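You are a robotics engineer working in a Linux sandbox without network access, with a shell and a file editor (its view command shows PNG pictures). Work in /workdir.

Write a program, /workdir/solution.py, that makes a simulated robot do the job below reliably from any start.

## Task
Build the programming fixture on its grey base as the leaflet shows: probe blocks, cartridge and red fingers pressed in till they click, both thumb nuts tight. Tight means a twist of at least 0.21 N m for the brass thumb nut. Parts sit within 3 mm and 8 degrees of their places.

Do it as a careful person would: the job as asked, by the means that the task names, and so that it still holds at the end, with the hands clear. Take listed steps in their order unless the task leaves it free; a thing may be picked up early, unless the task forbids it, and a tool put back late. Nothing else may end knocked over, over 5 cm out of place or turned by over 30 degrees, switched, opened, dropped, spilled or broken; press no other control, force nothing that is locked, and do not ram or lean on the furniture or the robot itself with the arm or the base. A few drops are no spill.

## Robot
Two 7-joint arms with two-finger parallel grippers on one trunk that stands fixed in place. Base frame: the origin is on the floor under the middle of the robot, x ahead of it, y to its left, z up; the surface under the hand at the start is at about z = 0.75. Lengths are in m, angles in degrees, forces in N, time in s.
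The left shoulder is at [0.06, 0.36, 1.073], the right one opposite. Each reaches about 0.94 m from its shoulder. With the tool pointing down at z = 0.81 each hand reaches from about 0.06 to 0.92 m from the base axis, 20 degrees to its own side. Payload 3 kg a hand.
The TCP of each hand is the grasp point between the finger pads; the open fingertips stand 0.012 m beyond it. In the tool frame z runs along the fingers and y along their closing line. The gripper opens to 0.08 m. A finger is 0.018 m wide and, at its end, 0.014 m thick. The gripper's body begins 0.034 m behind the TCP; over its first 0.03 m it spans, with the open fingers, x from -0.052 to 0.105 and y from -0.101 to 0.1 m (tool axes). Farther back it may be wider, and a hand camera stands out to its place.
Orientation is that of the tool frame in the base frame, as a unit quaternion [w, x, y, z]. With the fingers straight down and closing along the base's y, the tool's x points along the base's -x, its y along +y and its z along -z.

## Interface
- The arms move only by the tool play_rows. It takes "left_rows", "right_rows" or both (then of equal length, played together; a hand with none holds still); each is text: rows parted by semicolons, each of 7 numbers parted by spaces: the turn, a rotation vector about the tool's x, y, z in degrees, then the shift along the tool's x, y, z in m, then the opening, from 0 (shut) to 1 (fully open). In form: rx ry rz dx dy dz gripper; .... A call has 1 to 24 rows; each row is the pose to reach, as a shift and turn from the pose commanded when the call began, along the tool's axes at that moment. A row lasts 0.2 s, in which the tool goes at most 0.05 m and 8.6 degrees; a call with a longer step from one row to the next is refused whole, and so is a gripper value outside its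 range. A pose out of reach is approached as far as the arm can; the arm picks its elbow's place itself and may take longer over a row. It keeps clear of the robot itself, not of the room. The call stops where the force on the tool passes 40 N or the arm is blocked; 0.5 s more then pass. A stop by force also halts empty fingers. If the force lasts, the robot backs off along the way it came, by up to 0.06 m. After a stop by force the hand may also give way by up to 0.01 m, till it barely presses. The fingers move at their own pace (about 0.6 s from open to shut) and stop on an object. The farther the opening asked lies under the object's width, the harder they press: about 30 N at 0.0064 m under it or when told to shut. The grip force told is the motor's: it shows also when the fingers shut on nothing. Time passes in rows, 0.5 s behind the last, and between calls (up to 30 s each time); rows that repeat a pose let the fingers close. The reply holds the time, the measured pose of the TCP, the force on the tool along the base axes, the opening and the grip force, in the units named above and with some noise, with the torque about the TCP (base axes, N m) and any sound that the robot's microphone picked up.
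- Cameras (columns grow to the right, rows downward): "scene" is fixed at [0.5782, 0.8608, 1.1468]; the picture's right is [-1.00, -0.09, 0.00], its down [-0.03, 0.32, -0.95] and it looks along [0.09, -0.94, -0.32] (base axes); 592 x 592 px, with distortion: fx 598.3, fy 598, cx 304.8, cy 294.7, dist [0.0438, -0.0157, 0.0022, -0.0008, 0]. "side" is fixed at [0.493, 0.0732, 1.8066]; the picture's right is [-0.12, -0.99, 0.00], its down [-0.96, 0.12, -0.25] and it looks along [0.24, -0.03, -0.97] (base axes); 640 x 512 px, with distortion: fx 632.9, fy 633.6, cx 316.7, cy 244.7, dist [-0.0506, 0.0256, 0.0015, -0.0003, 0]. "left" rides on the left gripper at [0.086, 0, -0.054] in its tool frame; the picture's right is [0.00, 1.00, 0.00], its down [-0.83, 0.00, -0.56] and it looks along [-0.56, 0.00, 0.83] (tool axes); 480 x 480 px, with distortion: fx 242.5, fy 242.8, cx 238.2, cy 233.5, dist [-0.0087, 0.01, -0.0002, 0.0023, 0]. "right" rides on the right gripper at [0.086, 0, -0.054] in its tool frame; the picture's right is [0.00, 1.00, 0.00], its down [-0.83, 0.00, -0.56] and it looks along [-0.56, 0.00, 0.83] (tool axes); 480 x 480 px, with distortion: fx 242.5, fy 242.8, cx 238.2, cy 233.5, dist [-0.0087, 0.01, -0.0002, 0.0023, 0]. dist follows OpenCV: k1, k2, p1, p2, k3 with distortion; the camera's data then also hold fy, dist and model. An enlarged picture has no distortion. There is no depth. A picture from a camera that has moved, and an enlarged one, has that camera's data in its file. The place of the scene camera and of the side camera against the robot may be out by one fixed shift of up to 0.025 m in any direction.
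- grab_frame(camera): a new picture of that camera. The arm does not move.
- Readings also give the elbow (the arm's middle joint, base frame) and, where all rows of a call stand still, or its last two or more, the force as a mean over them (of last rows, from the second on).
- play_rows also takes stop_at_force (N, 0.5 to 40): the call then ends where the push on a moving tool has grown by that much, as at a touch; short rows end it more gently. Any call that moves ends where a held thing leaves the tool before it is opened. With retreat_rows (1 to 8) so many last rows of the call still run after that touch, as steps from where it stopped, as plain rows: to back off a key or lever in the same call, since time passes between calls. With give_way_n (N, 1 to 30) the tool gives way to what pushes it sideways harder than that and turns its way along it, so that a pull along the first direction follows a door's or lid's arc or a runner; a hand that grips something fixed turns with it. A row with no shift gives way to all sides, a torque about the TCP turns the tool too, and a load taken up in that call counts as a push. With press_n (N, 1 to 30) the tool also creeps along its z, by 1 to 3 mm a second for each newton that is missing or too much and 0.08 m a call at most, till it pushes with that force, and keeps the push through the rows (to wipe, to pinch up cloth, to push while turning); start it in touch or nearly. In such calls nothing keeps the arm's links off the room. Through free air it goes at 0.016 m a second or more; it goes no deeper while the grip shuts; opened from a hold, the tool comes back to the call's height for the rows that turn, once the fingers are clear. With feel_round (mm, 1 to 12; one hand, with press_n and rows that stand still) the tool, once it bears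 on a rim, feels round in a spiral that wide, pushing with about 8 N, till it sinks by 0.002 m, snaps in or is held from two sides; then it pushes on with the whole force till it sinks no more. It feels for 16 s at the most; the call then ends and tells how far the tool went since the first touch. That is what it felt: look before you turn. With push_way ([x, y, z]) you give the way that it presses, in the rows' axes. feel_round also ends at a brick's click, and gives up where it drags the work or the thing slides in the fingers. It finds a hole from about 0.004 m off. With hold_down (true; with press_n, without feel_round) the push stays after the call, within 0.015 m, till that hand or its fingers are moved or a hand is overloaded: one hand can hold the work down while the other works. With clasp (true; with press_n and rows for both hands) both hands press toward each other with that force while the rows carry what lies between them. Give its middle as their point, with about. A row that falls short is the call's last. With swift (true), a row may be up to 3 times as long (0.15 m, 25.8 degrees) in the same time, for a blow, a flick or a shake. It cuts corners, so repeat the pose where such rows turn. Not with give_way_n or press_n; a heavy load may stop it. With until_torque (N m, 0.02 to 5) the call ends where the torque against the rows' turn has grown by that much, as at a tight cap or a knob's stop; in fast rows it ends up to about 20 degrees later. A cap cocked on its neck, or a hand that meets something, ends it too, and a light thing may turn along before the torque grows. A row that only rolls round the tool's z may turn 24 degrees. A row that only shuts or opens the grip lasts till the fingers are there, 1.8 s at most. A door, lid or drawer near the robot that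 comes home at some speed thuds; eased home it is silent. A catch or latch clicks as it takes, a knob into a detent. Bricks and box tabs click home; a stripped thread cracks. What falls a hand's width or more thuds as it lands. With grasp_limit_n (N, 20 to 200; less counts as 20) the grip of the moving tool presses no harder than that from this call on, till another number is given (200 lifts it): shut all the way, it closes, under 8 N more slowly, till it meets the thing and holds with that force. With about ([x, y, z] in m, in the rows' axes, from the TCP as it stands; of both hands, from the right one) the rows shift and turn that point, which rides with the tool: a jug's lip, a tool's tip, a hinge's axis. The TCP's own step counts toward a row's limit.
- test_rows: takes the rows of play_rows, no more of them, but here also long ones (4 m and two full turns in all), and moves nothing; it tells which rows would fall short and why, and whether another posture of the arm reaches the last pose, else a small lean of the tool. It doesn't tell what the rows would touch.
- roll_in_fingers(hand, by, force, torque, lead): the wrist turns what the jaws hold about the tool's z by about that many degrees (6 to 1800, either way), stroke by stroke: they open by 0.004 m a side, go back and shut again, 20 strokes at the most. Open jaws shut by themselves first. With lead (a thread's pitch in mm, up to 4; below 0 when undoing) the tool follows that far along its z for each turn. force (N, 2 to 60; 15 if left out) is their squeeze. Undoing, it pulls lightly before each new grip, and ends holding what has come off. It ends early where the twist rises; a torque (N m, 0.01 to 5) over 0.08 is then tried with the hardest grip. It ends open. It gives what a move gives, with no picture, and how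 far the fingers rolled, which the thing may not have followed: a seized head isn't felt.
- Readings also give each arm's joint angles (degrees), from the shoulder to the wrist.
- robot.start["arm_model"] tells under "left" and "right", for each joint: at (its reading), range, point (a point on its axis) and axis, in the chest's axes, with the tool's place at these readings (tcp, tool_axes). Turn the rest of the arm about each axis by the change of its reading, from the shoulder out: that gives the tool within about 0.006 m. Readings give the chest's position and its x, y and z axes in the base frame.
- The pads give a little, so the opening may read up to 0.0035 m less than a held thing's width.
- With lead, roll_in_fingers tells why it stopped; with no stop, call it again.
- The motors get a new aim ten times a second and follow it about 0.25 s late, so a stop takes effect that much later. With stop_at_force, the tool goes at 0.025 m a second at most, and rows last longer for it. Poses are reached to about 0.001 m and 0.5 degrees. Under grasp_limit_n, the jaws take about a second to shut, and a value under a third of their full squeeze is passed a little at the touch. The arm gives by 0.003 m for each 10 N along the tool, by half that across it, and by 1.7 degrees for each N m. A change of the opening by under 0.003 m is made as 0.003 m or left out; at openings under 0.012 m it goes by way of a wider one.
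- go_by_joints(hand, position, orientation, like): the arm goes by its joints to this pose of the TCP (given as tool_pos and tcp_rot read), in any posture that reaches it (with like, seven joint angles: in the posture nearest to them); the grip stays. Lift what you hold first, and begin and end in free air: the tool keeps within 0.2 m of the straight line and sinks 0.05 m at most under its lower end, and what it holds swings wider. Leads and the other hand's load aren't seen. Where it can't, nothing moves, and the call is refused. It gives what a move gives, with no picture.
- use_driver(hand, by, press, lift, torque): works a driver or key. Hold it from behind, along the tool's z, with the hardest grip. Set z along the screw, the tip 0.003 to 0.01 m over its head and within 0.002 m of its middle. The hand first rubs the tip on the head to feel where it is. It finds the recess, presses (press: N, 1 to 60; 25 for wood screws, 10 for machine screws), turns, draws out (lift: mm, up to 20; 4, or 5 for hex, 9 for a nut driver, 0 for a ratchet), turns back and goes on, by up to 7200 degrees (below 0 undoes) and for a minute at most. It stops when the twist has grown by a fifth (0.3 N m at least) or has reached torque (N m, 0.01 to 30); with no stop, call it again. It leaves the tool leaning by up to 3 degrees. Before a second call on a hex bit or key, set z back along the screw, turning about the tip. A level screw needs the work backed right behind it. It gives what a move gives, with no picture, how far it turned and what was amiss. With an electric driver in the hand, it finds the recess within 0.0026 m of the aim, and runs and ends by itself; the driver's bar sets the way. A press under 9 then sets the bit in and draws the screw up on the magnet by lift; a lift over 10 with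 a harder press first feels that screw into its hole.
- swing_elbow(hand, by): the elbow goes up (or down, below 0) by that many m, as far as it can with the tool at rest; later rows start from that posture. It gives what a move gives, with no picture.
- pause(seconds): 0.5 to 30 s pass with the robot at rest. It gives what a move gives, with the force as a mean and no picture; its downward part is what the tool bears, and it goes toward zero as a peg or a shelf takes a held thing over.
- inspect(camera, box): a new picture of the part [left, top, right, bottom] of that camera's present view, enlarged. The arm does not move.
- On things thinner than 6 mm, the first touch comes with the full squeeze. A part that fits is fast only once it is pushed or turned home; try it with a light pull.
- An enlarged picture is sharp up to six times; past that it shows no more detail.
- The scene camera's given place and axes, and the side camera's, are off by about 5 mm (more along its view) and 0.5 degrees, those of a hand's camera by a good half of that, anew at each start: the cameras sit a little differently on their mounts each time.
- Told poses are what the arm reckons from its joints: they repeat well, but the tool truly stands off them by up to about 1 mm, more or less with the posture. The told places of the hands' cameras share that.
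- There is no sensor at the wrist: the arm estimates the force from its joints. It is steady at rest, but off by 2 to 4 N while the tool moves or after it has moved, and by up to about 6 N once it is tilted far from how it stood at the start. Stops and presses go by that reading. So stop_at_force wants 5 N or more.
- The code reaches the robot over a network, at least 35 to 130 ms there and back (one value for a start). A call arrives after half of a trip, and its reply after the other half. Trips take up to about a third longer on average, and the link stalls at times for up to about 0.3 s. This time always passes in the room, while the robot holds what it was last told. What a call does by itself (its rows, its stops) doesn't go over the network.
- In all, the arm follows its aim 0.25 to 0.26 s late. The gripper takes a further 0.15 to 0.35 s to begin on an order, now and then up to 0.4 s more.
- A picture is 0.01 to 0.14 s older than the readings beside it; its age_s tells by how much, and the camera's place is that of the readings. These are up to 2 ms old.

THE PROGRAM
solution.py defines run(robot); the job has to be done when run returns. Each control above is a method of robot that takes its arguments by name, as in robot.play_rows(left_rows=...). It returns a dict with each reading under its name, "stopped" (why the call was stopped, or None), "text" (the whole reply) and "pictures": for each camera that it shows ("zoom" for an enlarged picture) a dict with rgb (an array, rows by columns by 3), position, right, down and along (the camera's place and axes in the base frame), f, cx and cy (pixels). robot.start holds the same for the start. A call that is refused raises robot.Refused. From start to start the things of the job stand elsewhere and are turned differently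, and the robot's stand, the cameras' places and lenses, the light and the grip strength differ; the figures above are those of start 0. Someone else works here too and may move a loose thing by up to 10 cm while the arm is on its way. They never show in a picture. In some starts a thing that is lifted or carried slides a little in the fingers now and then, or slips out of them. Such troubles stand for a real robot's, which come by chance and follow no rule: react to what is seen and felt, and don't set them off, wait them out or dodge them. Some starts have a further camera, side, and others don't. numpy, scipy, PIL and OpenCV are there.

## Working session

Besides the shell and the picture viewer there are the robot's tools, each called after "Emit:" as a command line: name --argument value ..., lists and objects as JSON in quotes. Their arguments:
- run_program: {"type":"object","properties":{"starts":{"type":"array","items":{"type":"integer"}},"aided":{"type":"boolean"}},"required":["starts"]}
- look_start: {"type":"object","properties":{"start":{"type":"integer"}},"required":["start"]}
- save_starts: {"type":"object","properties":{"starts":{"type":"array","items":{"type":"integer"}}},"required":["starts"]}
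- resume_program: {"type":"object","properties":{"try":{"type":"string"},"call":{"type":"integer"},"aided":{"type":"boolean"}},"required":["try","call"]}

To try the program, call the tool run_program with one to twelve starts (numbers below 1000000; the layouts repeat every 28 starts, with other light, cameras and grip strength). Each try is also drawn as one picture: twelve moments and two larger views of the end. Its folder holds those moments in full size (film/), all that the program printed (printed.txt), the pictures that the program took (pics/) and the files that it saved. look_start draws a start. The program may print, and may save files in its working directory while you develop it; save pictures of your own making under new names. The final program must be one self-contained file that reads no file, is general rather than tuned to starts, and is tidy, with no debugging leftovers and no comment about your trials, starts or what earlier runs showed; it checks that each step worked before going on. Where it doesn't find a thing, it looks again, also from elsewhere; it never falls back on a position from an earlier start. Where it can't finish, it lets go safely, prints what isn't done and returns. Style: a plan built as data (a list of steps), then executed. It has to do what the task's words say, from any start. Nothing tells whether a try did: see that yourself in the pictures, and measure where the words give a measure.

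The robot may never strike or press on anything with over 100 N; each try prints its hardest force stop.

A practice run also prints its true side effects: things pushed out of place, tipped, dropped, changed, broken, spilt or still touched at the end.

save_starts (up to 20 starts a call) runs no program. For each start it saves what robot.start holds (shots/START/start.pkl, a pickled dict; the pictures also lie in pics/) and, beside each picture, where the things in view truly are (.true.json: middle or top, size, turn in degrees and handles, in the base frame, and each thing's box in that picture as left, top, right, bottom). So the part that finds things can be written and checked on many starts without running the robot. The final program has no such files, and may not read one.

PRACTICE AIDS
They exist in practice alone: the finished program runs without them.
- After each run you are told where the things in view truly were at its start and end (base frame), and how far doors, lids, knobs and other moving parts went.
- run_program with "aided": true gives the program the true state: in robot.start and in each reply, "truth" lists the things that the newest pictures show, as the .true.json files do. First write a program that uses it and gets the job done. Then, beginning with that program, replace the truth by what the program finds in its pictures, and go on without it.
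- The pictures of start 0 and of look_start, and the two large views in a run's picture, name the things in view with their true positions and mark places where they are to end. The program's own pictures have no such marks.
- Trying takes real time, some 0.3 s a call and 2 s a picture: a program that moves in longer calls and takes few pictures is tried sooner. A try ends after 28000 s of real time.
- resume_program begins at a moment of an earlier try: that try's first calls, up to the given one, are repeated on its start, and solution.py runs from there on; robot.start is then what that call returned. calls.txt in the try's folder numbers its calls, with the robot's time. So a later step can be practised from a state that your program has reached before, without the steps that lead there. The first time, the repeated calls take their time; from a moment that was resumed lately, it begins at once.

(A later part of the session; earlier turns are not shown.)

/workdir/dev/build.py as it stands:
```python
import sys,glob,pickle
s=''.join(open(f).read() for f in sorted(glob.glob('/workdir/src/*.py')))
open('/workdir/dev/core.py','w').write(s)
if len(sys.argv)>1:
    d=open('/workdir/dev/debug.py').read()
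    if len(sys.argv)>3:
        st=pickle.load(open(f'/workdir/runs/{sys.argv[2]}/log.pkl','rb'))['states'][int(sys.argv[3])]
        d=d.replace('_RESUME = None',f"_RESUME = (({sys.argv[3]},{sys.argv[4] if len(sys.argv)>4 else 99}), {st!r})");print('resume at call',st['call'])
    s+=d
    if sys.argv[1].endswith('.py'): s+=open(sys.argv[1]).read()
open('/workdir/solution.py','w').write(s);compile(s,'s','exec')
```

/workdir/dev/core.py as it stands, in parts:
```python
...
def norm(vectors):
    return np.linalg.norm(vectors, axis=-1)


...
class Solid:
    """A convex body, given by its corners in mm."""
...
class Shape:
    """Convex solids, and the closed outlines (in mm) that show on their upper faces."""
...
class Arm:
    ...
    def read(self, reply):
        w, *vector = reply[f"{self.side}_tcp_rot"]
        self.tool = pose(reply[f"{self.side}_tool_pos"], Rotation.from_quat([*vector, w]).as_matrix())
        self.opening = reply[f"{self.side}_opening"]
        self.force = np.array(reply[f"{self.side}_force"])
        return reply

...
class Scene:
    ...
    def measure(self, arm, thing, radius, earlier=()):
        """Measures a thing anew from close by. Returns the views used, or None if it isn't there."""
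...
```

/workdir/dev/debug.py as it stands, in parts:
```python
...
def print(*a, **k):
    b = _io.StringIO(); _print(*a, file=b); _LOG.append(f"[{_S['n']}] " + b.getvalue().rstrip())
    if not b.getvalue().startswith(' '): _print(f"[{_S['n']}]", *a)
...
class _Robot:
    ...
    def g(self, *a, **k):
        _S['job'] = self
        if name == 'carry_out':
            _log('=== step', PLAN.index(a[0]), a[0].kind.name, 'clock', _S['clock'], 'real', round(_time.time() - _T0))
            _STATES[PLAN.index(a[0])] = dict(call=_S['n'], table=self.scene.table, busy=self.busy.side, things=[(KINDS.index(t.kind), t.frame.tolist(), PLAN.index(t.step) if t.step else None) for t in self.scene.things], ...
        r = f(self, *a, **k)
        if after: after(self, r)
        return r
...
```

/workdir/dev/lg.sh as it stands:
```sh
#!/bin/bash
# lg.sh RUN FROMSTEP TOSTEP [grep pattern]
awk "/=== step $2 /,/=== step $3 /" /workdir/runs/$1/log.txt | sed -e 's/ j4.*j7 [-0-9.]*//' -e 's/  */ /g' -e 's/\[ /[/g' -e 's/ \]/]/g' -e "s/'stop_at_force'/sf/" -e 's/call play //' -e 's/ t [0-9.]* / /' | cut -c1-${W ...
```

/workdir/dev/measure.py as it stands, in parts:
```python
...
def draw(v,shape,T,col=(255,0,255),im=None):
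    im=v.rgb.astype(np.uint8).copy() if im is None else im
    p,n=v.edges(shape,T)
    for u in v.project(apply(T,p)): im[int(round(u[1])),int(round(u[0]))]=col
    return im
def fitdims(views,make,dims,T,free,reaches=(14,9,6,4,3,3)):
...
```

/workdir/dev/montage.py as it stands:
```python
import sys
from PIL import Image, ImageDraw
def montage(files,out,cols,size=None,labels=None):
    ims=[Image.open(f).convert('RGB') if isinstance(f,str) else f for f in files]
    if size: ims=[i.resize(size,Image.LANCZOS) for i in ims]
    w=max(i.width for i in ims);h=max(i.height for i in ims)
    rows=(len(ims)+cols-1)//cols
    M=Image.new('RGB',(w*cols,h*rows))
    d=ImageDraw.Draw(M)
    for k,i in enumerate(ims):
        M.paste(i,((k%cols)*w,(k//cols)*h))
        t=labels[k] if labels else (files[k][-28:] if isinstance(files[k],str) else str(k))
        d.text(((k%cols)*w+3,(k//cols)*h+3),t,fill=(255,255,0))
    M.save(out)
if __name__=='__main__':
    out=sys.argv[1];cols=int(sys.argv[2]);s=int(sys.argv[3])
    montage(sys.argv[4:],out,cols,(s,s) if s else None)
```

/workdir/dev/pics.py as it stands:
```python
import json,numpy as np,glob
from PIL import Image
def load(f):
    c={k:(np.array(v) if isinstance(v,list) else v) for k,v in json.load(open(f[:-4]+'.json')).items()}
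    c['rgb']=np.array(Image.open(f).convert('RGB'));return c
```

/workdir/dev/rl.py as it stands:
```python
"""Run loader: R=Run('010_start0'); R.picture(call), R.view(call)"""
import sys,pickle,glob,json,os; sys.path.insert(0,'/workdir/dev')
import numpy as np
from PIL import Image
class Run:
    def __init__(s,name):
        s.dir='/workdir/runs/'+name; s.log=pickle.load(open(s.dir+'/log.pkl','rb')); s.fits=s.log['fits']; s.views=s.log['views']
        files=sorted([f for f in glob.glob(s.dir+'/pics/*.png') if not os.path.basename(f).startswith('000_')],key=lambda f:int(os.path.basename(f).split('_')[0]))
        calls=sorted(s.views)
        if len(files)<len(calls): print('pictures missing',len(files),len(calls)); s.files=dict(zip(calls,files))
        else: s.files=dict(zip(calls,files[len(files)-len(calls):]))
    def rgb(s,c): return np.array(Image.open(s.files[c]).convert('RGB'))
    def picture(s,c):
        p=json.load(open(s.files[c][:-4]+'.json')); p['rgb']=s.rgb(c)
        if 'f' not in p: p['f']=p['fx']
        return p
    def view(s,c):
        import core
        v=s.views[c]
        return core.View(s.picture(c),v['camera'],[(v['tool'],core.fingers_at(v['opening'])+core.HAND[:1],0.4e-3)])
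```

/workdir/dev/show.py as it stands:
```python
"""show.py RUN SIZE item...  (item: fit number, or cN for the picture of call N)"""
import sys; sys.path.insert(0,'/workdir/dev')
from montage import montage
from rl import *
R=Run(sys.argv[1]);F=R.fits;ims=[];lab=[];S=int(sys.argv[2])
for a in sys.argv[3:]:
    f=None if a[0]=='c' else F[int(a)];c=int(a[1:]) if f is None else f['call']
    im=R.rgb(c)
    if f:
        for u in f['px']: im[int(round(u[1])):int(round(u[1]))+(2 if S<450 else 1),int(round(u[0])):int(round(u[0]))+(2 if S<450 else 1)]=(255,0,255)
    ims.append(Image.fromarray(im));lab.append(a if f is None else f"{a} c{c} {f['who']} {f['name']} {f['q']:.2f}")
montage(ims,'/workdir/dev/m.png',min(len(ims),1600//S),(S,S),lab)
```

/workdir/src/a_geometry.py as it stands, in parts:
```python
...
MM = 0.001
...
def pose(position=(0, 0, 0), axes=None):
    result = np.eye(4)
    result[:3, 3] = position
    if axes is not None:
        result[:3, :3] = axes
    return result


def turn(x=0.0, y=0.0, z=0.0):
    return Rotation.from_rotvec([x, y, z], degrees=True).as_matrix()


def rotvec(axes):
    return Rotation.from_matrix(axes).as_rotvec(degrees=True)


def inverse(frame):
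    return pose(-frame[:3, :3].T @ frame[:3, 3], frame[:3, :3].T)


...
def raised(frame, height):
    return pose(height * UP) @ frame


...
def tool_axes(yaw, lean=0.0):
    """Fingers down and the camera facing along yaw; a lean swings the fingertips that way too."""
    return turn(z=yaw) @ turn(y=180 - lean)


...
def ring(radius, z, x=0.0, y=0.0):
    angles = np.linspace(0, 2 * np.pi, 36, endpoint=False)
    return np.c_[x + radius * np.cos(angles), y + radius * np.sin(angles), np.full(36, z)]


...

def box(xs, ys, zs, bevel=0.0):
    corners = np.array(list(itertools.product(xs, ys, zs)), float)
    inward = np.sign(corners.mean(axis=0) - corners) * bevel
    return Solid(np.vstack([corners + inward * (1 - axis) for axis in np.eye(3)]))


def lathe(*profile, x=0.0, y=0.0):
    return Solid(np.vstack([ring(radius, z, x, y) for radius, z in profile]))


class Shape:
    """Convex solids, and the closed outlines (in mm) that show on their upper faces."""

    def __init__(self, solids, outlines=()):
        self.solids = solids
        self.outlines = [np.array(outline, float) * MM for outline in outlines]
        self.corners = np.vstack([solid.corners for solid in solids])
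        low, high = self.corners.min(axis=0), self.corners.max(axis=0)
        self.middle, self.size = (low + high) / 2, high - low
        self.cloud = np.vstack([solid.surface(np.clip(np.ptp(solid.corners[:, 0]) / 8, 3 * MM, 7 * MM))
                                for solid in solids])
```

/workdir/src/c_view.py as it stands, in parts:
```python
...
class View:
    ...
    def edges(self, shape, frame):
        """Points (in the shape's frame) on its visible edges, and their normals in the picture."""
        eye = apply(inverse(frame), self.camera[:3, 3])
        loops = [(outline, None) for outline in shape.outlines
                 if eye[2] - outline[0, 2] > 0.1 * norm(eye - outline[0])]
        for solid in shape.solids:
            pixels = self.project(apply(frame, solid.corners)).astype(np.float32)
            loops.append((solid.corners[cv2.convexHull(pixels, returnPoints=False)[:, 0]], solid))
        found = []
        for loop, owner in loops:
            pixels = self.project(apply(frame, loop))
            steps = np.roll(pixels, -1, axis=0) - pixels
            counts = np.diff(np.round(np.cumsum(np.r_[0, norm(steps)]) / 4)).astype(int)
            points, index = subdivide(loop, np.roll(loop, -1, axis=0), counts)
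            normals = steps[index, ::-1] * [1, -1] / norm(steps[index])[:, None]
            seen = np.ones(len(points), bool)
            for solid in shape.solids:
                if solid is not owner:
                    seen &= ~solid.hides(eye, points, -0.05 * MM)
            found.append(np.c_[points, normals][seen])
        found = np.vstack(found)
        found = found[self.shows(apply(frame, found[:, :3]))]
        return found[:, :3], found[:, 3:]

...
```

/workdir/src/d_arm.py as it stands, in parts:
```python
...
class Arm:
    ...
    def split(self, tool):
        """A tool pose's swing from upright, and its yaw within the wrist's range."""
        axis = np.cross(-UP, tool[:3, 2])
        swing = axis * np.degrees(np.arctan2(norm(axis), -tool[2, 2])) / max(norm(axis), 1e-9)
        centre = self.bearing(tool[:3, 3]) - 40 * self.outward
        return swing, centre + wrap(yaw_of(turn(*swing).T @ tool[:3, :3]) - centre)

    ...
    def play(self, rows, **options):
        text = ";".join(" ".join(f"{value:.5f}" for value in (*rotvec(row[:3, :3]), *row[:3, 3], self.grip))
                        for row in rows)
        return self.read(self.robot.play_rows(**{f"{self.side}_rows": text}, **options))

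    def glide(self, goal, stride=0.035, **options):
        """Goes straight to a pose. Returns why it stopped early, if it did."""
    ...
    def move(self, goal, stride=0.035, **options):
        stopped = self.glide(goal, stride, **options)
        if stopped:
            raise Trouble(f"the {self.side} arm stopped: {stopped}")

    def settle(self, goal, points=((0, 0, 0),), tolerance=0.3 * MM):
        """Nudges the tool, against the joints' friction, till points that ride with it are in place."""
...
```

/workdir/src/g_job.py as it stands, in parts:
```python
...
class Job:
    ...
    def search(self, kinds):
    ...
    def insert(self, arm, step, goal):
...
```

```bash
cd /workdir; W=330 dev/lg.sh 010_start0 13 15 "roll|height|not seen" | sed -e 's/stopped in row.*/STOP/'; python3 - <<'E'
import sys; sys.path.insert(0,'dev')
from rl import *
R=Run('010_start0')
for c in (168,174,230): 
    t=R.views[c]['truth']; print(c,[ (x['name'],x['centre'],x['size']) for x in (t['things'] if isinstance(t,dict) else t)][:4], len(t))
E
python3 dev/show.py 010_start0 400 c218 c230 c303 c338 c359 c364 c365 c376
```

```text
[647] height 7.018009772400191 STOP
[648] call roll l 1 {'hand': 'left', 'by': 1800, 'force': 20, 'torque': 0.3, 'lead': 1.25} [770. 122.1 851.1] F [0.6, 1.7, -0.1] Tz 0.05 o 0.0418 0.0 ['fingers rolled: 1110.0', 'strokes: 7']
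[648] rolled 2.516019724495777 [0.6 1.7 -0.1]
[649] call roll l 1 {'hand': 'left', 'by': 1800, 'force': 20, 'torque': 0.3, 'lead': 1.25} [770.3 122.8 848.6] F [-1.2, 1.3, -0.9] Tz 0.19 o 0.0418 0.0 the twist at the wrist rose to the torque asked for ['fingers rolled: 730.0', 'strokes: 8', 'stopped: the twist at the wrist rose to the torque asked for']
[649] rolled 0.019887880850055772 [-1.2 1.3 -0.9]
[685] height 9.020744169196737 STOP
[686] call roll r 1 {'hand': 'right', 'by': 1800, 'force': 20, 'torque': 0.3, 'lead': 1.25} [770.3 -42.1 860.2] F [0.0, -0.4, -2.4] Tz -0.2 o 0.0418 0.0 ['fingers rolled: 1010.0', 'strokes: 7']
[686] rolled 11.519916522410355 [0. -0.4 -2.4]
[687] call roll r 1 {'hand': 'right', 'by': 1800, 'force': 20, 'torque': 0.3, 'lead': 1.25} [771.1 -41.5 863.1] F [1.8, 1.6, -1.5] Tz -0.05 o 0.0418 0.0 ['fingers rolled: 890.0', 'strokes: 6']
[687] rolled 14.417392393974215 [1.8 1.6 -1.5]
[688] call roll r 1 {'hand': 'right', 'by': 1800, 'force': 20, 'torque': 0.3, 'lead': 1.25} [769.8 -41.7 866.1] F [1.0, 0.1, -2.1] Tz -0.04 o 0.0414 0.0 ['fingers rolled: 900.0', 'strokes: 6']
[688] rolled 17.416284975198426 [1. 0.1 -2.1]
[689] call roll r 1 {'hand': 'right', 'by': 1800, 'force': 20, 'torque': 0.3, 'lead': 1.25} [770.2 -42. 866.9] F [1.1, 0.7, -2.9] Tz -0.23 o 0.0414 0.0 ['fingers rolled: 900.0', 'strokes: 6']
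[689] rolled 18.21637625997996 [1.1 0.7 -2.9]
[693] not seen in its place
168 [('cream nest plate', [0.658, 0.295, 0.769], [0.192, 0.056, 0.006]), ('orange pressure bar', [0.763, 0.304, 0.77], [0.192, 0.03, 0.008]), ('short white sleeve', [0.846, 0.39, 0.761], [0.018, 0.018, 0.014]), ('long black sleeve', [0.85, 0.338, 0.766], [0.018, 0.018, 0.024])] 16
174 [('cream nest plate', [0.658, 0.295, 0.769], [0.192, 0.056, 0.006]), ('orange pressure bar', [0.763, 0.304, 0.77], [0.192, 0.03, 0.008]), ('short white sleeve', [0.846, 0.39, 0.761], [0.018, 0.018, 0.014]), ('long black sleeve', [0.85, 0.338, 0.766], [0.018, 0.018, 0.024])] 16
230 [('cream nest plate', [0.658, 0.295, 0.769], [0.192, 0.056, 0.006]), ('orange pressure bar', [0.763, 0.304, 0.77], [0.192, 0.03, 0.008]), ('short white sleeve', [0.846, 0.39, 0.761], [0.018, 0.018, 0.014]), ('long black sleeve', [0.85, 0.338, 0.766], [0.018, 0.018, 0.024])] 16
```

View /workdir/dev/m.png

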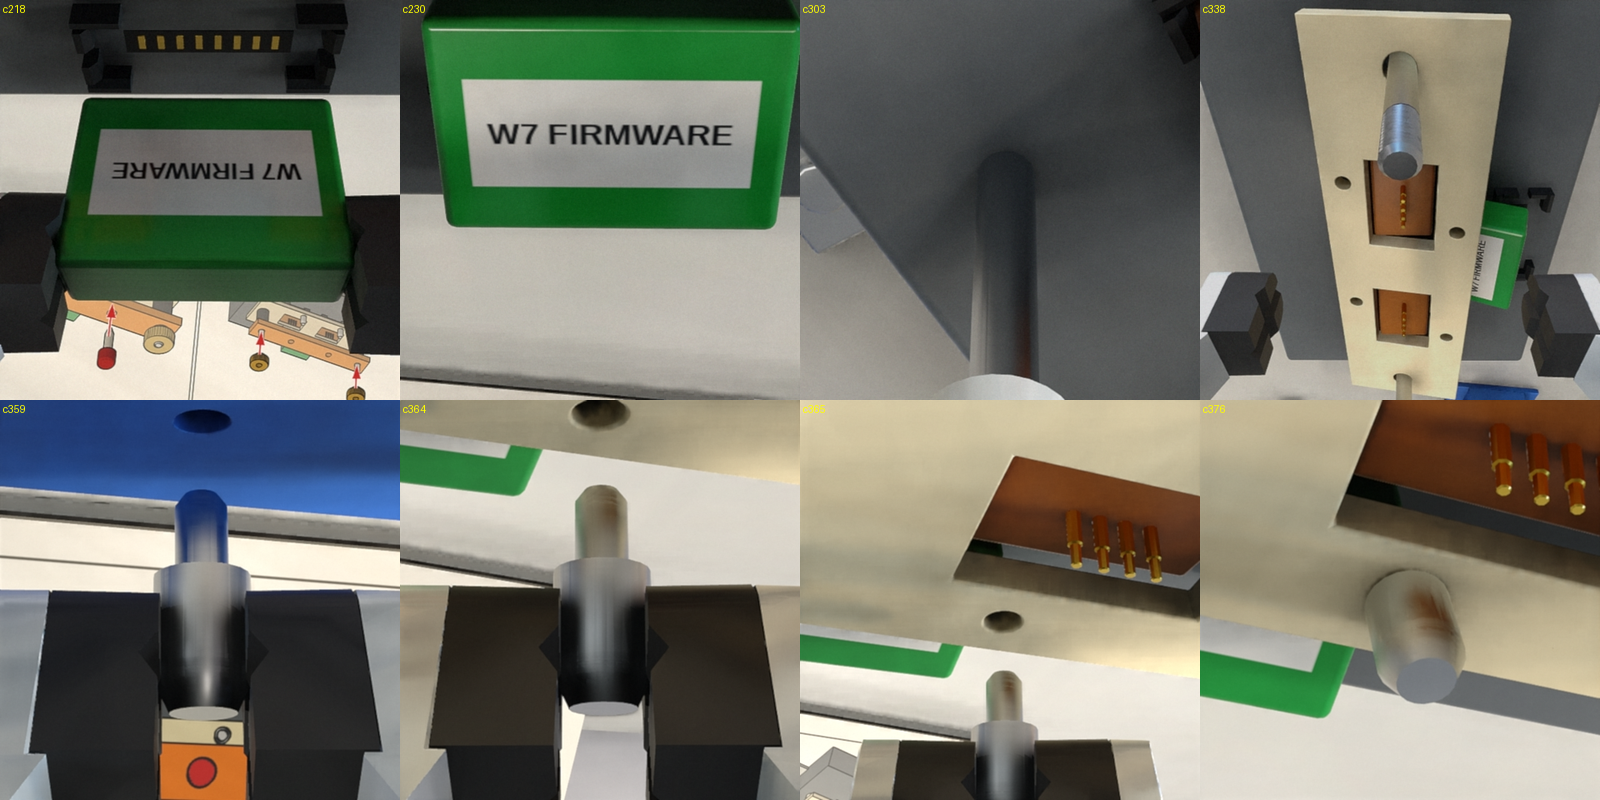

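```bash
cd /workdir
cat dev/measure.py | head -50; grep -E "check_load (red|thumb|black|pressure)" runs/010_start0/log.txt | awk 'NR%2==0' | sed -e 's/  */ /g' | cut -c1-190
```

```text
import sys,pickle,glob; sys.path.insert(0,'dev')
exec(open('src/a_geometry.py').read()+open('src/c_view.py').read())
import cal2,cal
from pics import load
from montage import montage
from PIL import Image
from scipy.spatial import cKDTree
def draw(v,shape,T,col=(255,0,255),im=None):
    im=v.rgb.astype(np.uint8).copy() if im is None else im
    p,n=v.edges(shape,T)
    for u in v.project(apply(T,p)): im[int(round(u[1])),int(round(u[0]))]=col
    return im
def fitdims(views,make,dims,T,free,reaches=(14,9,6,4,3,3)):
    x=np.r_[np.zeros(4),dims].astype(float);free=np.array(free,bool)
    P=lambda x:pose(x[:3]*MM)@T@pose(axes=turn(z=x[3]))
    for reach in reaches:
        sh=make(*x[4:]);E=[]
        for v in views:
            p,n=v.edges(sh,P(x));u=v.project(apply(P(x),p));g=v.nearest_edges(u,n,reach) if len(u) else np.zeros(0);k=np.isfinite(g);E.append((u[k]+g[k,None]*n[k],n[k]))
        def res(y):
            z=x.copy();z[free]=y;sh=make(*z[4:]);o=[]
            for v,(e,en) in zip(views,E):
                if not len(e): continue
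                p,n=v.edges(sh,P(z));u=v.project(apply(P(z),p));_,i=cKDTree(np.c_[u,n*8]).query(np.c_[e,en*8]);o.append(((e-u[i])*n[i]).sum(1))
            return np.concatenate(o)
        y=x[free]
        for it in range(2):
            r=res(y);J=np.array([(res(y+0.05*a)-res(y-0.05*a))/0.1 for a in np.eye(len(y))]).T;d=np.zeros(len(y))
            ok=abs(J).max(1)<25
            for _ in range(6):
                w=ok/(1+((r+J@d)/(reach/4))**2)**2;d=-np.linalg.solve((J.T*w)@J+np.eye(len(y))*1,(J.T*w)@r)
            y=y+d
        x[free]=y
    return x[4:],P(x),(abs(res(y))<1).mean()
def mount(s,side,mode):
    L=pickle.load(open(f'runs/007_start{s}/log.pkl','rb'))
    V=[e for e in L if e['tag'] in('roll','move') and e['side']==side]
    D=[(e,cal.labelled(e['pic'])) for e in V];D=[d for d in D if d[1] is not None]
    x=cal2.solve(D,mode).x
    return pose(x[:3],Rotation.from_rotvec(x[3:6]).as_matrix()),x[6:9]-[0.77,0.04,0.7802],L
def mk(c,M,b): return View(c,pose(c['position']-b,cal.camR(c))@M)
if __name__=='__main__':
    Solid.surface=lambda s,k:np.zeros((1,3))
    MR,bR,L=mount(0,'right','cam');ML,bL,_=mount(0,'left','cam')
    R=lambda *n:[mk(load(f'runs/005_start0/pics/{i:03d}_zoom.png'),MR,bR) for i in n]
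    Lf=lambda *n:[mk(load(f'runs/005_start0/pics/{i:03d}_zoom.png'),ML,bL) for i in n]
    ims=[]
    def go(name,views,make,dims,p,yaw,free,show=1):
        d,T,q=fitdims(views,make,dims,pose(p,turn(z=yaw)),list(free)+[1]*(len(dims)+4-len(free)))
        print(name,d.round(2),(T[:3,3]*1e3).round(2),round(yaw_of(T),2),round(q,2),flush=True)
[504] fit#166 check_load black sleeve 1 q=0.98 [850.14 338.6 766.62] yaw -94.90 tilt 0.1 d [-0. 0.12 0.03] [ 0.04 -0.03 0.01] true-err [0.14 0.6 0.62] tilt 0
[506] fit#168 check_load black sleeve 1 q=1.00 [849.81 338.77 774.42] yaw -94.87 tilt 0.2 d [ 0.01 -0.02 0. ] [ 0.1 0.03 -0.02] true-err [-0.19 0.77 0.42] tilt 0
[511] fit#170 check_load black sleeve 1 q=0.99 [770.56 122.37 873.31] yaw -110.59 tilt 0.4 d [-0. -0. 0.01] [0.03 0. 0.01] true-err [-0.44 0.37 0.31] tilt 0
[537] fit#178 check_load black sleeve 1 q=0.98 [859.52 235.24 766.75] yaw -87.96 tilt 0.4 d [ 0.01 0.41 -0.04] [ 0.3 -0.01 -0.07] true-err [0.52 0.24 0.75] tilt 0
[539] fit#180 check_load black sleeve 1 q=1.00 [859.1 235.43 774.65] yaw -87.92 tilt 0.5 d [ 0.02 -0.01 -0.01] [ 0.07 0.01 -0.02] true-err [0.1 0.43 0.65] tilt 0
[544] fit#182 check_load black sleeve 1 q=1.00 [769.94 -41.96 873.26] yaw -110.29 tilt 0.1 d [ 0.03 0.01 -0.02] [-0.02 0.07 -0.01] true-err [-0.06 0.04 0.26] tilt 0
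[576] fit#190 check_load pressure bar 1 q=1.00 [763. 304.61 770.83] yaw -85.24 tilt 0.1 d [0. 0.21 0.14] [ 0.04 0.04 -0.05] true-err [-0. 0.61 0.83] tilt 0
[578] fit#192 check_load pressure bar 1 q=1.00 [762.62 304.41 778.9 ] yaw -85.24 tilt 0.1 d [0. 0.02 0.03] [ 0.05 -0.02 -0.02] true-err [0.62 0.41 0.9 ] tilt 0
[583] fit#194 check_load pressure bar 1 q=0.98 [769.94 39.91 864.35] yaw -90.00 tilt 0.2 d [0.01 0.04 0.25] [-0.06 0.06 -0.02] true-err [-0.06 -0.09 0.35] tilt 0
[608] fit#202 check_load thumb nut 1 q=0.94 [ 676.37 -188.08 757.81] yaw -95.09 tilt 0.2 d [ 0.03 -0.04 0.22] [-0.25 0.18 0.01] true-err [ 1.37 -0.08 -0.19] tilt 0
[610] fit#204 check_load thumb nut 1 q=0.88 [ 676.27 -188.17 765.81] yaw -95.09 tilt 0.3 d [-0.01 0. -0. ] [-0.04 0.01 0.02] true-err [ 0.27 -0.17 0.81] tilt 0
[614] fit#206 check_load thumb nut 1 q=0.93 [599.54 40.67 771.2 ] yaw -70.39 tilt 0.4 d [-0.02 -0. 0.01] [ 0.02 -0.01 -0.01] true-err [ 0.54 -0.33 0.2 ] tilt 1
[634] fit#213 check_load thumb nut 1 q=0.96 [599.83 40.08 758.16] yaw -67.67 tilt 0.1 d [ 0.02 0.11 -0.05] [ 0.03 0.03 -0.02] true-err [-0.17 0.08 0.16] tilt 0
[636] fit#215 check_load thumb nut 1 q=0.94 [599.52 39.79 766.06] yaw -67.66 tilt 0.1 d [ 0. 0. -0.01] [ 0.03 0.03 -0.03] true-err [ 0.52 -0.21 1.06] tilt 0
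[641] fit#217 check_load thumb nut 1 q=0.96 [769.89 122.52 868.45] yaw -60.23 tilt 0.4 d [-0. -0.01 0.01] [-0.01 -0.02 -0.01] true-err [-0.11 0.52 0.45] tilt 0
[666] fit#225 check_load thumb nut 1 q=0.94 [ 618.17 -253.14 757.9 ] yaw -91.58 tilt 0.3 d [ 0.04 -0.11 0.02] [-0.2 0.26 0. ] true-err [ 1.17 -0.14 -0.1 ] tilt 0
[668] fit#227 check_load thumb nut 1 q=0.91 [ 618.38 -253.53 766.2 ] yaw -91.59 tilt 0.3 d [-0.01 0.01 0. ] [-0. 0.01 0.01] true-err [ 1.38 -0.53 0.2 ] tilt 0
[673] fit#229 check_load thumb nut 1 q=0.91 [770.93 -42.42 868.3 ] yaw -80.15 tilt 0.2 d [-0.02 0. 0.1 ] [-0.02 -0.02 -0.02] true-err [ 0.93 -0.42 0.3 ] tilt 0
[714] fit#237 check_load red finger 1 q=0.82 [ 811.99 -331.6 773.84] yaw -90.74 tilt 1.8 d [-0.71 -0.33 0.62] [ 0.05 -1.87 0. ] true-err [ 0.99 -0.6 -0.16] tilt 0
[716] fit#239 check_load red finger 1 q=0.84 [ 811.9 -331.4 807.35] yaw -90.74 tilt 1.3 d [ 0.21 0.08 -0.27] [-0.19 0.53 0.05] true-err [ 0.9 -0.4 0.35] tilt 0
[721] fit#241 check_load red finger 1 q=0.70 [769.5 72.13 863.38] yaw -90.07 tilt 0.1 d [0.06 0.01 0.3 ] [-0.04 0.16 0.01] true-err [0.5 0.13 0.38] tilt 1
[757] fit#250 check_load red finger 1 q=0.73 [ 805.24 -371.27 773.65] yaw -83.30 tilt 0.2 d [-0.05 -0.51 -0.1 ] [ 0.08 -0.14 0. ] true-err [ 1.24 -0.27 -0.35] tilt 0
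[759] fit#252 check_load red finger 1 q=0.67 [ 805.83 -370.88 806.53] yaw -83.31 tilt 0.5 d [-0.1 0.09 0.03] [-0.24 -0.27 0.01] true-err [ 0.83 0.12 -0.47] tilt 0
[764] fit#254 check_load red finger 1 q=0.67 [770.73 8.17 864.11] yaw -69.78 tilt 0.3 d [-0.01 -0.05 0.02] [-0.07 -0.04 0. ] true-err [0.73 0.17 0.11] tilt 0
```

```bash
cd /workdir; cat > dev/fd.py <<'E'
import sys; sys.path.insert(0,'/workdir/dev')
from core import *
from rl import Run
from montage import montage
from PIL import Image
from scipy.spatial import cKDTree
np.set_printoptions(precision=2,suppress=True,linewidth=160)
src=open('/workdir/dev/measure.py').read()
exec(src[src.index('def draw'):src.index('def mount')].replace('abs(J).max(1)<25','abs(J).max(1)<40'))
def show(ims,S=400,lab=None): montage([Image.fromarray(i) for i in ims],'/workdir/dev/m.png',min(len(ims),1600//S),(S,S),lab or [str(i) for i in range(len(ims))])
E
grep -E "measure (cartridge|probe|red|thumb)" runs/010_start0/log.txt | awk '{print $1,$4}' | uniq | tr '\n' ' '
cat > /tmp/t.py <<'E'
import sys; sys.path.insert(0,'/workdir/dev')
from fd import *
R=Run('010_start0');Solid.surface=lambda s,k:np.zeros((1,3))
def rbox(l,w,h,r):
    dirs=np.array([d for d in itertools.product((0,1,2),repeat=3) if max(d)==2],float);dirs/=norm(dirs)[:,None]
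    return Solid([np.array(s)*(np.array((l,w,h))/2-r+r*d)+(0,0,h/2) for s in itertools.product((-1,1),repeat=3) for d in dirs])
ims=[]
for name,calls,f,d in (('block',(89,92,95),27,(36,22,16,1.5)),('block',(129,132,135),39,(36,22,16,1.5)),('cart',(165,168,171,174),53,(44,15,30,1.5)),('cart',[c for c in R.views if 196<c<210],64,(44,15,30,1.5))):
    V=[R.view(c) for c in calls]
    mk=lambda *a:Shape([rbox(*a)])
    dd,T,q=fitdims(V,mk,d,R.fits[f]['T'],[1]*8);print(name,dd,T[:3,3]*1e3,q)
    ims+=[draw(v,mk(*dd),T) for v in V[-3::2]]
show(ims)
E
python3 /tmp/t.py
```

```text
[89] probe [92] probe [95] probe [123] probe [129] probe [132] probe [135] probe [157] probe [162] cartridge [168] cartridge [171] cartridge [174] cartridge [198] cartridge [201] cartridge [204] cartridge [230] cartridge [598] thumb [601] thumb [604] thumb [624] thumb [627] thumb [630] thumb [653] thumb [657] thumb [660] thumb [663] thumb [693] thumb [697] red [700] red [703] red [739] red [743] red [746] red [749] red [779] red block [36.   21.76 15.42  1.12] [ 620.39 -127.09  751.68] 0.7694840834248079
block [34.85 21.8  16.75  1.22] [ 708.76 -126.06  750.1 ] 0.7188183807439825
cart [43.74 15.73 29.77  1.45] [ 662.74 -267.49  750.86] 0.8806983511154219
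cart [44.43 15.83 30.37  1.68] [603.07  41.43 750.04] 0.9286498353457738
```

View /workdir/dev/m.png

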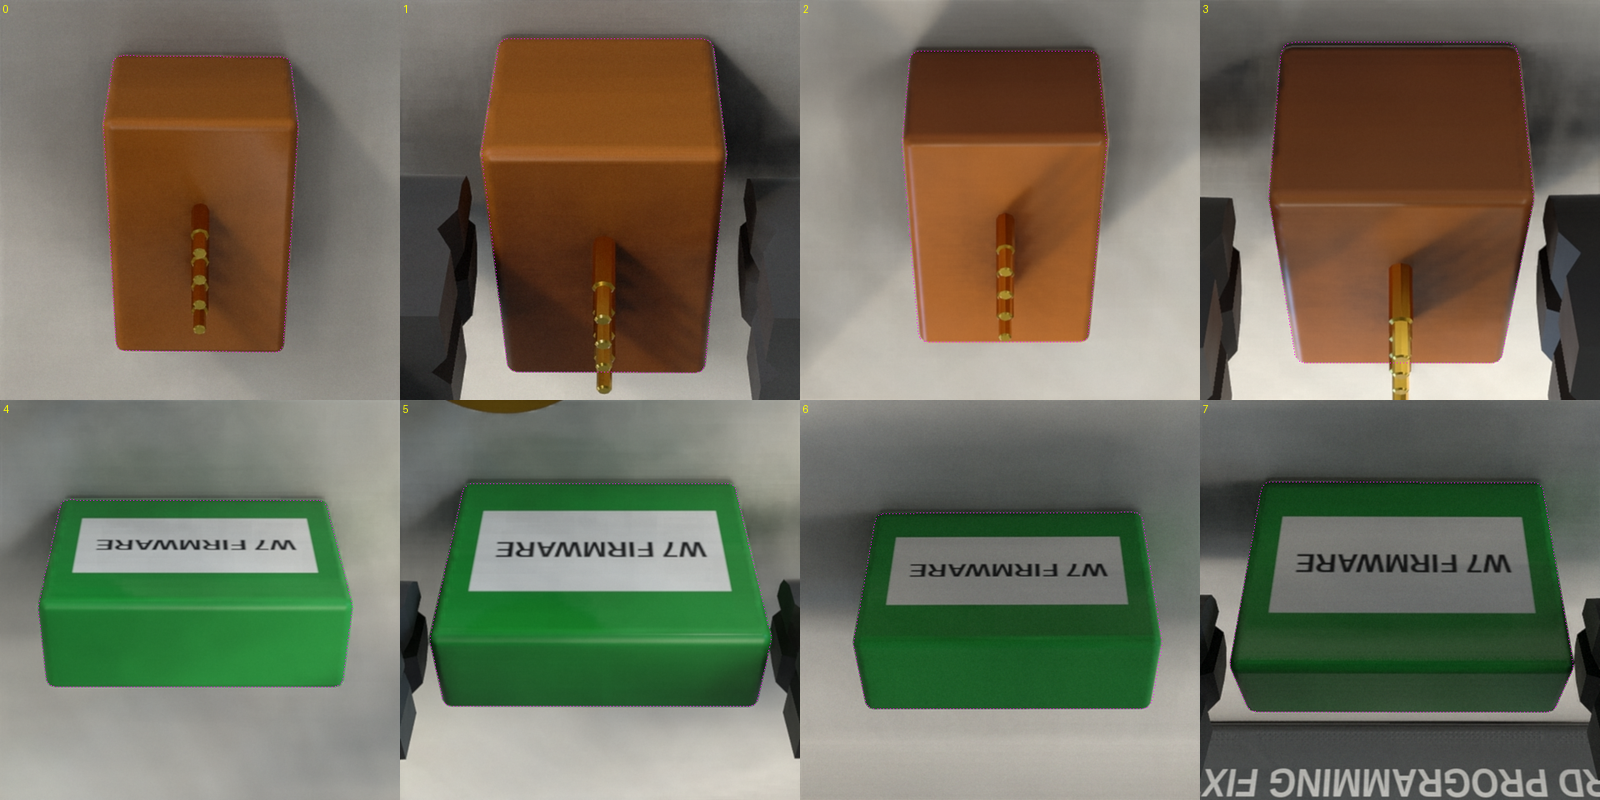

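```bash
cd /workdir; python3 - <<'E'
import re,numpy as np
np.set_printoptions(precision=1,suppress=True)
L=open('runs/010_start0/log.txt').read().split('\n');prev=None;out=''
for l in L:
    if '=== step' in l: print(out); out=' '.join(l.split()[3:6])[:14]+': '
    m=re.search(r't [\d.]+ \[([^\]]*)\] F \[([^\]]*)\]',l)
    if not m: continue
    p=np.array(m[1].split(),float)
    if "'stop_at_force': 7" in l: out+=f' {p-ref}'
    else: ref=p
print(out)
E
python3 - <<'E'
import re
s=open('/workdir/src/a_geometry.py').read()
old=s[s.index('def box('):s.index('def lathe')]
new='''def box(xs, ys, zs, rounding=0.0):
    corners = np.array(list(itertools.product(xs, ys, zs)), float)
    inward = np.sign(corners.mean(axis=0) - corners) * rounding
    ways = [np.array(way) / norm(way) for way in itertools.product((0, 1), repeat=3) if any(way)]
    return Solid(np.unique(np.vstack([corners + inward * (1 - way) for way in ways]), axis=0))


'''
s=s.replace(old,new)
s=s.replace('that show on their upper faces.','that show on their flat faces.')
s=s.replace('''        self.middle, self.size = (low + high) / 2, high - low
''','''        self.middle, self.size = (low + high) / 2, high - low
        self.facings = [np.sign(outline[0] - self.middle) * (np.ptp(outline, axis=0) == 0) for outline in self.outlines]
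''')
open('/workdir/src/a_geometry.py','w').write(s)
s=open('/workdir/src/c_view.py').read()
s=s.replace('''        loops = [(outline, None) for outline in shape.outlines
                 if eye[2] - outline[0, 2] > 0.1 * norm(eye - outline[0])]''','''        loops = [(outline, None) for outline, facing in zip(shape.outlines, shape.facings)
                 if (eye - outline[0]) @ facing > 0.1 * norm(eye - outline[0])]''')
open('/workdir/src/c_view.py','w').write(s)
E
python3 dev/build.py debug
cat > /tmp/t.py <<'E'
import sys; sys.path.insert(0,'/workdir/dev')
from fd import *
R=Run('010_start0');Solid.surface=lambda s,k:np.zeros((1,3))
ims=[]
def go(name,calls,T,mk,d,free=(1,1,1,1)):
    V=[R.view(c) for c in calls]
    dd,T,q=fitdims(V,mk,d,T,list(free)+[1]*len(d));print(name,dd,T[:3,3]*1e3,q)
    ims.append(draw(V[-1],mk(*dd),T))
F=lambda k:R.fits[k]['T']
cart=lambda r,w,a,b:Shape([box((-22,22),(-8,8),(0,30),r)],[[(-w,y,a),(w,y,a),(w,y,b),(-w,y,b)] for y in (-8.1,8.1)])
go('cart',(165,168,171,174),F(53),cart,(1.5,18,7,23));go('cart',(198,201,204),F(64),cart,(1.5,18,7,23))
pin=lambda a,b,c,h:Shape([lathe((4.5,h),(4.5,16.3),(3,20)),lathe((a,0),(c,b),(c,h))],[ring(3,20)])
go('pin',(359,),F(116),pin,(1.3,1.5,2.5,8),(0,0,0,0))
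red=lambda a,b,c,r:Shape([lathe((8-r,25),(8,25+r),(8,37-r),(8-r,37)),lathe((a,0),(c,b),(c,25))])
go('red',(716,),F(239),red,(1.5,5,4,.9),(0,0,0,0))
ims+=[R.rgb(c) for c in (759,610,641,290)]
show(ims)
E
python3 /tmp/t.py
```

```text
0 probe block:  [ 0.2  0.  -5.5] [ 0.6 -0.3 -6.7]
1 probe block:  [-0.1  0.5 -5.2] [ 0.1  0.7 -6.3]
2 cartridge cl:  [-1.  -0.4 -3.4]
3 white sleeve:  [ 0.1  0.3 -7.4] [  0.   -0.6 -42.2]
4 white sleeve:  [-0.3 -0.3 -7.7] [  0.5  -0.3 -19.2]
5 nest plate:  [ 0.3  0.  -6.8] [ -0.1   0.1 -47.2] [  0.4   0.3 -51.6]
6 locating pin:  [ 0.   0.2 -2.8]
7 locating pin:  [ 0.2  0.9 -4.8] [ 0.8  0.5 -6.9]
8 locating pin:  [ 0.7 -0.1 -6.8] [ 1.   0.1 -9.3]
9 locating pin:  [-0.2  0.8 -7.4] [ 0.2  1.1 -8.6]
10 black sleev:  [-0.4  0.2 -7.5] [ -0.2  -0.4 -45.3] [ -0.1  -0.4 -48.1]
11 black sleev:  [ 0.   0.2 -7.2] [  0.2   0.8 -47. ] [  0.3   0.6 -47.7]
12 pressure ba:  [ 0.2 -0.1 -6.8] [  0.3  -0.9 -24.2]
13 thumb nut:  [ 0.1  0.4 -6.7] [  0.    0.2 -11.1]
14 thumb nut:  [-0.1 -0.1 -7.3] [-0.2 -0.2 -9.7]
15 red finger:  [ 0.3 -0.2 -7.1] [  0.9   0.4 -23.1]
16 red finger:  [ 0.   0.2 -5.8] [  0.3   0.6 -21.1]
cart [ 1.87 17.66  7.3  22.52] [ 662.72 -267.49  750.77] 0.835203780271707
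cart [ 1.34 17.78  7.07 22.41] [603.01  41.32 750.36] 0.8429423459244533
pin [1.68 1.15 2.47 7.96] [ 832.52 -212.9   788.39] 0.82
red [1.55 5.95 4.01 0.87] [ 812.21 -331.13  788.85] 0.7529411764705882
```

View /workdir/dev/m.png

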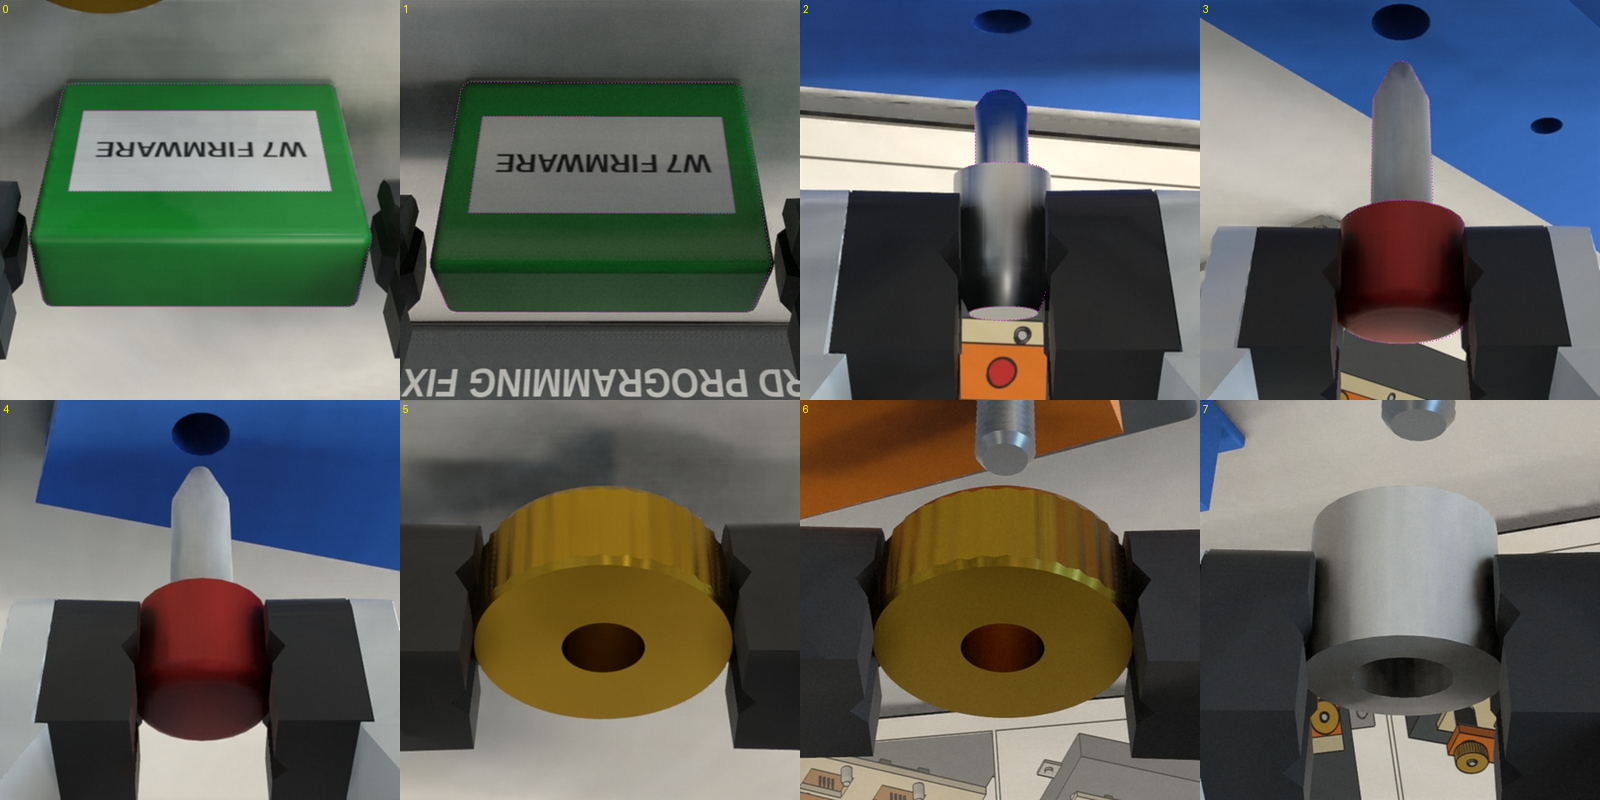

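```bash
cd /workdir; W=150 dev/lg.sh 010_start0 4 5 | tail -n 17; python3 - <<'E'
import sys; sys.path.insert(0,'dev')
from rl import *
R=Run('010_start0')
for c in R.views:
    if 285<=c<=345 or c in (147,157): print(c,[{k:v for k,v in x.items() if k in('centre','tilt')} for x in R.views[c]['truth'] if ('white' if c>200 else 'block') in x['name']])
print(R.views[303]['truth'][4])
E
cat runs/010_start0/printed.txt | head -20
```

```text
[290] fit#93 check_load white sleeve 1 q=0.93 [769.29 -42.68 868.86] yaw -110.35 tilt 0.1 d [0.08 -0. -0.07] [0.04 -0.03 -0.02] true-err [-0.71 0.32 0
[290] fit#94 check_load white sleeve 1 q=0.92 [769.36 -42.72 868.82] yaw -110.35 tilt 0.1 d [0. -0. -0.02] [0.03 -0.04 -0.02] true-err [-0.64 0.28 0.8
[291] l 1 [768.3 -41. 869.2] F [-0.1, -1.1, 0.0] Tz 0.14 o 0.0162 30.3
[292] l 1 [768.2 -40.9 869.] F [0.0, -1.3, -0.2] Tz 0.13 o 0.0162 30.0
[293] l 1 [768. -40.9 867.8] F [0.2, -0.2, 0.8] Tz 0.16 o 0.0162 29.8
[294] l 1 [768.7 -41.6 868.3] F [0.1, 1.3, -0.5] Tz -0.04 o 0.0162 29.5
[295] l 1 [768.9 -41.3 868.4] F [0.6, 1.4, -0.1] Tz 0.0 o 0.0162 29.4
[296] l 1 [767.8 -41.4 868.5] F [0.1, 1.9, -0.3] Tz -0.05 o 0.0162 30.3
[297] l 1 [768.1 -41.4 868.2] F [0.3, 2.2, 0.5] Tz -0.07 o 0.0162 30.5
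[298] l 8 {sf: 7} [767.8 -41.7 860.5] F [0.5, 0.2, -0.4] Tz -0.03 o 0.0162 30.2
[299] l 18 {sf: 7} [768.6 -41.7 849.] F [2.1, 2.2, 0.8] Tz 0.04 o 0.0162 30.4 stopped in row 9 (left hand): the force on the tool changed by as much a
[299] height 51.18574491837624 stopped in row 9 (left hand): the force on the tool changed by as much as was asked; the commanded pose now lies on the
[300] l 3 [768.6 -41.7 849.] F [2.0, 2.0, 0.6] Tz 0.03 o 0.0234 0.1
[301] l 5 [768.5 -41.2 893.8] F [1.1, 2.1, -0.8] Tz -0.11 o 0.0234 0.1
[303] fit#95 measure white sleeve 1 q=0.06 [768.36 -39.78 788.04] yaw -110.88 tilt 0.0 d [-0.1 0.03 0.] [-0. -0. -0.67] true-err [-1.64 3.22 -49.96] t
[303] not seen in its place
[303] === step 5 nest plate clock 327.5 real 191
147 [{'centre': [0.77, 0.008, 0.81], 'tilt': 6}, {'centre': [0.77, 0.072, 0.792], 'tilt': 0}]
157 [{'centre': [0.77, 0.008, 0.793], 'tilt': 0}, {'centre': [0.77, 0.072, 0.792], 'tilt': 0}]
285 [{'centre': [0.77, 0.122, 0.787], 'tilt': 0}, {'centre': [0.855, 0.286, 0.769], 'tilt': 0}]
290 [{'centre': [0.77, 0.122, 0.787], 'tilt': 0}, {'centre': [0.77, -0.043, 0.868], 'tilt': 0}]
303 [{'centre': [0.77, 0.122, 0.787], 'tilt': 0}, {'centre': [0.77, -0.043, 0.838], 'tilt': 1}]
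307 [{'centre': [0.77, 0.122, 0.787], 'tilt': 0}, {'centre': [0.77, -0.043, 0.838], 'tilt': 1}]
310 [{'centre': [0.77, 0.122, 0.787], 'tilt': 0}, {'centre': [0.77, -0.043, 0.838], 'tilt': 1}]
313 [{'centre': [0.77, 0.122, 0.787], 'tilt': 0}, {'centre': [0.77, -0.043, 0.838], 'tilt': 1}]
322 [{'centre': [0.77, 0.122, 0.787], 'tilt': 0}, {'centre': [0.77, -0.043, 0.838], 'tilt': 1}]
324 [{'centre': [0.77, 0.122, 0.787], 'tilt': 0}, {'centre': [0.77, -0.043, 0.838], 'tilt': 1}]
329 [{'centre': [0.77, 0.122, 0.787], 'tilt': 0}, {'centre': [0.77, -0.043, 0.838], 'tilt': 1}]
338 [{'centre': [0.77, 0.122, 0.787], 'tilt': 0}, {'centre': [0.77, -0.041, 0.787], 'tilt': 0}]
343 [{'centre': [0.77, 0.122, 0.787], 'tilt': 0}, {'centre': [0.77, -0.041, 0.787], 'tilt': 0}]
{'name': 'short white sleeve', 'centre': [0.77, -0.043, 0.838], 'size': [0.018, 0.018, 0.014], 'yaw': -103.0, 'tilt': 1, 'foot_top_z': [0.831, 0.845]}
[162] the cartridge is no longer where it was
real 966
```

```bash
cd /workdir
cat > dev/x_settle.py <<'E'

def run(robot):
    job = Job(robot); rng = np.random.default_rng(1); out = []
    for side, y, yaw, lean in (("left", 0.078, -90, 0), ("left", -0.042, -30, 12), ("right", -0.042, 20, 0), ("right", 0.06, 20, 24)):
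        arm = job.arms[side]
        for a in job.arms.values():
            if a is not arm: a.move(pose(a.shoulder + (0.38, 0.10 * a.outward, -0.07), tool_axes(0)))
        for mode in ("settle", "A", "B", "C"):
          for rep in range(2):
            goal = pose(np.array((0.77, y, 0.90)) + rng.normal(0, 0.002, 3), tool_axes(yaw + rng.normal(), lean))
            arm.move(pose((-0.03, 0.03 * arm.outward, 0.04)) @ goal); arm.move(raised(goal, 0.04)); arm.move(raised(goal, 0.01), 0.015)
            def err(g): return np.r_[(arm.tool[:3, 3] - g[:3, 3]) * 1e3, rotvec(arm.tool[:3, :3] @ g[:3, :3].T)]
            hist = []
            if mode == "settle":
                arm.settle(goal); hist.append(err(goal))
            else:
                for k in range(4):
                    back = inverse(arm.tool)
                    def off(p, r=(0, 0, 0)): return back @ pose(goal[:3, 3] + np.array(p) * MM, turn(*r) @ goal[:3, :3])
                    if mode == "A": rows = [off((0, 0, 20)), off((0, 0, 20)), off((0, 0, 10)), off((0, 0, 3)), off((0, 0, 0))]
                    if mode == "B": rows = [off((0, 4, 10), (1, 1, 1.5))] * 2 + [off((0, 0, 10))] * 2 + [off((0, 0, 3)), off((0, 0, 0))]
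                    if mode == "C": rows = [off((0, 3 * a, 12), (0.5 * a, 0.5 * a, 1.2 * a)) for a in (1, 1, -0.7, -0.7, 0.5, 0.5, -0.3, -0.3, 0.15, 0.15, 0)] + [off((0, 0, 3)), off((0, 0, 0))]
                    arm.play(rows); hist.append(err(goal))
            drift = []
            for d, tot in ((3, 3), (15, 18)):
                arm.glide(raised(arm.tool, -d * MM), 1.5 * MM); drift.append(err(raised(goal, -tot * MM)))
            f = lambda e: f"{norm(e[:2]):.2f}/{e[5]:+.2f}"
            out.append(f"{side} {yaw} {mode:6} " + ' '.join(map(f, hist)) + ' | ' + ' '.join(map(f, drift)) + f" z{hist[-1][2]:.1f} tilt{norm(hist[-1][3:5]):.2f}")
    open('log.txt', 'w').write('\n'.join(out))
E
python3 dev/build.py dev/x_settle.py
```

```text
(no output)
```

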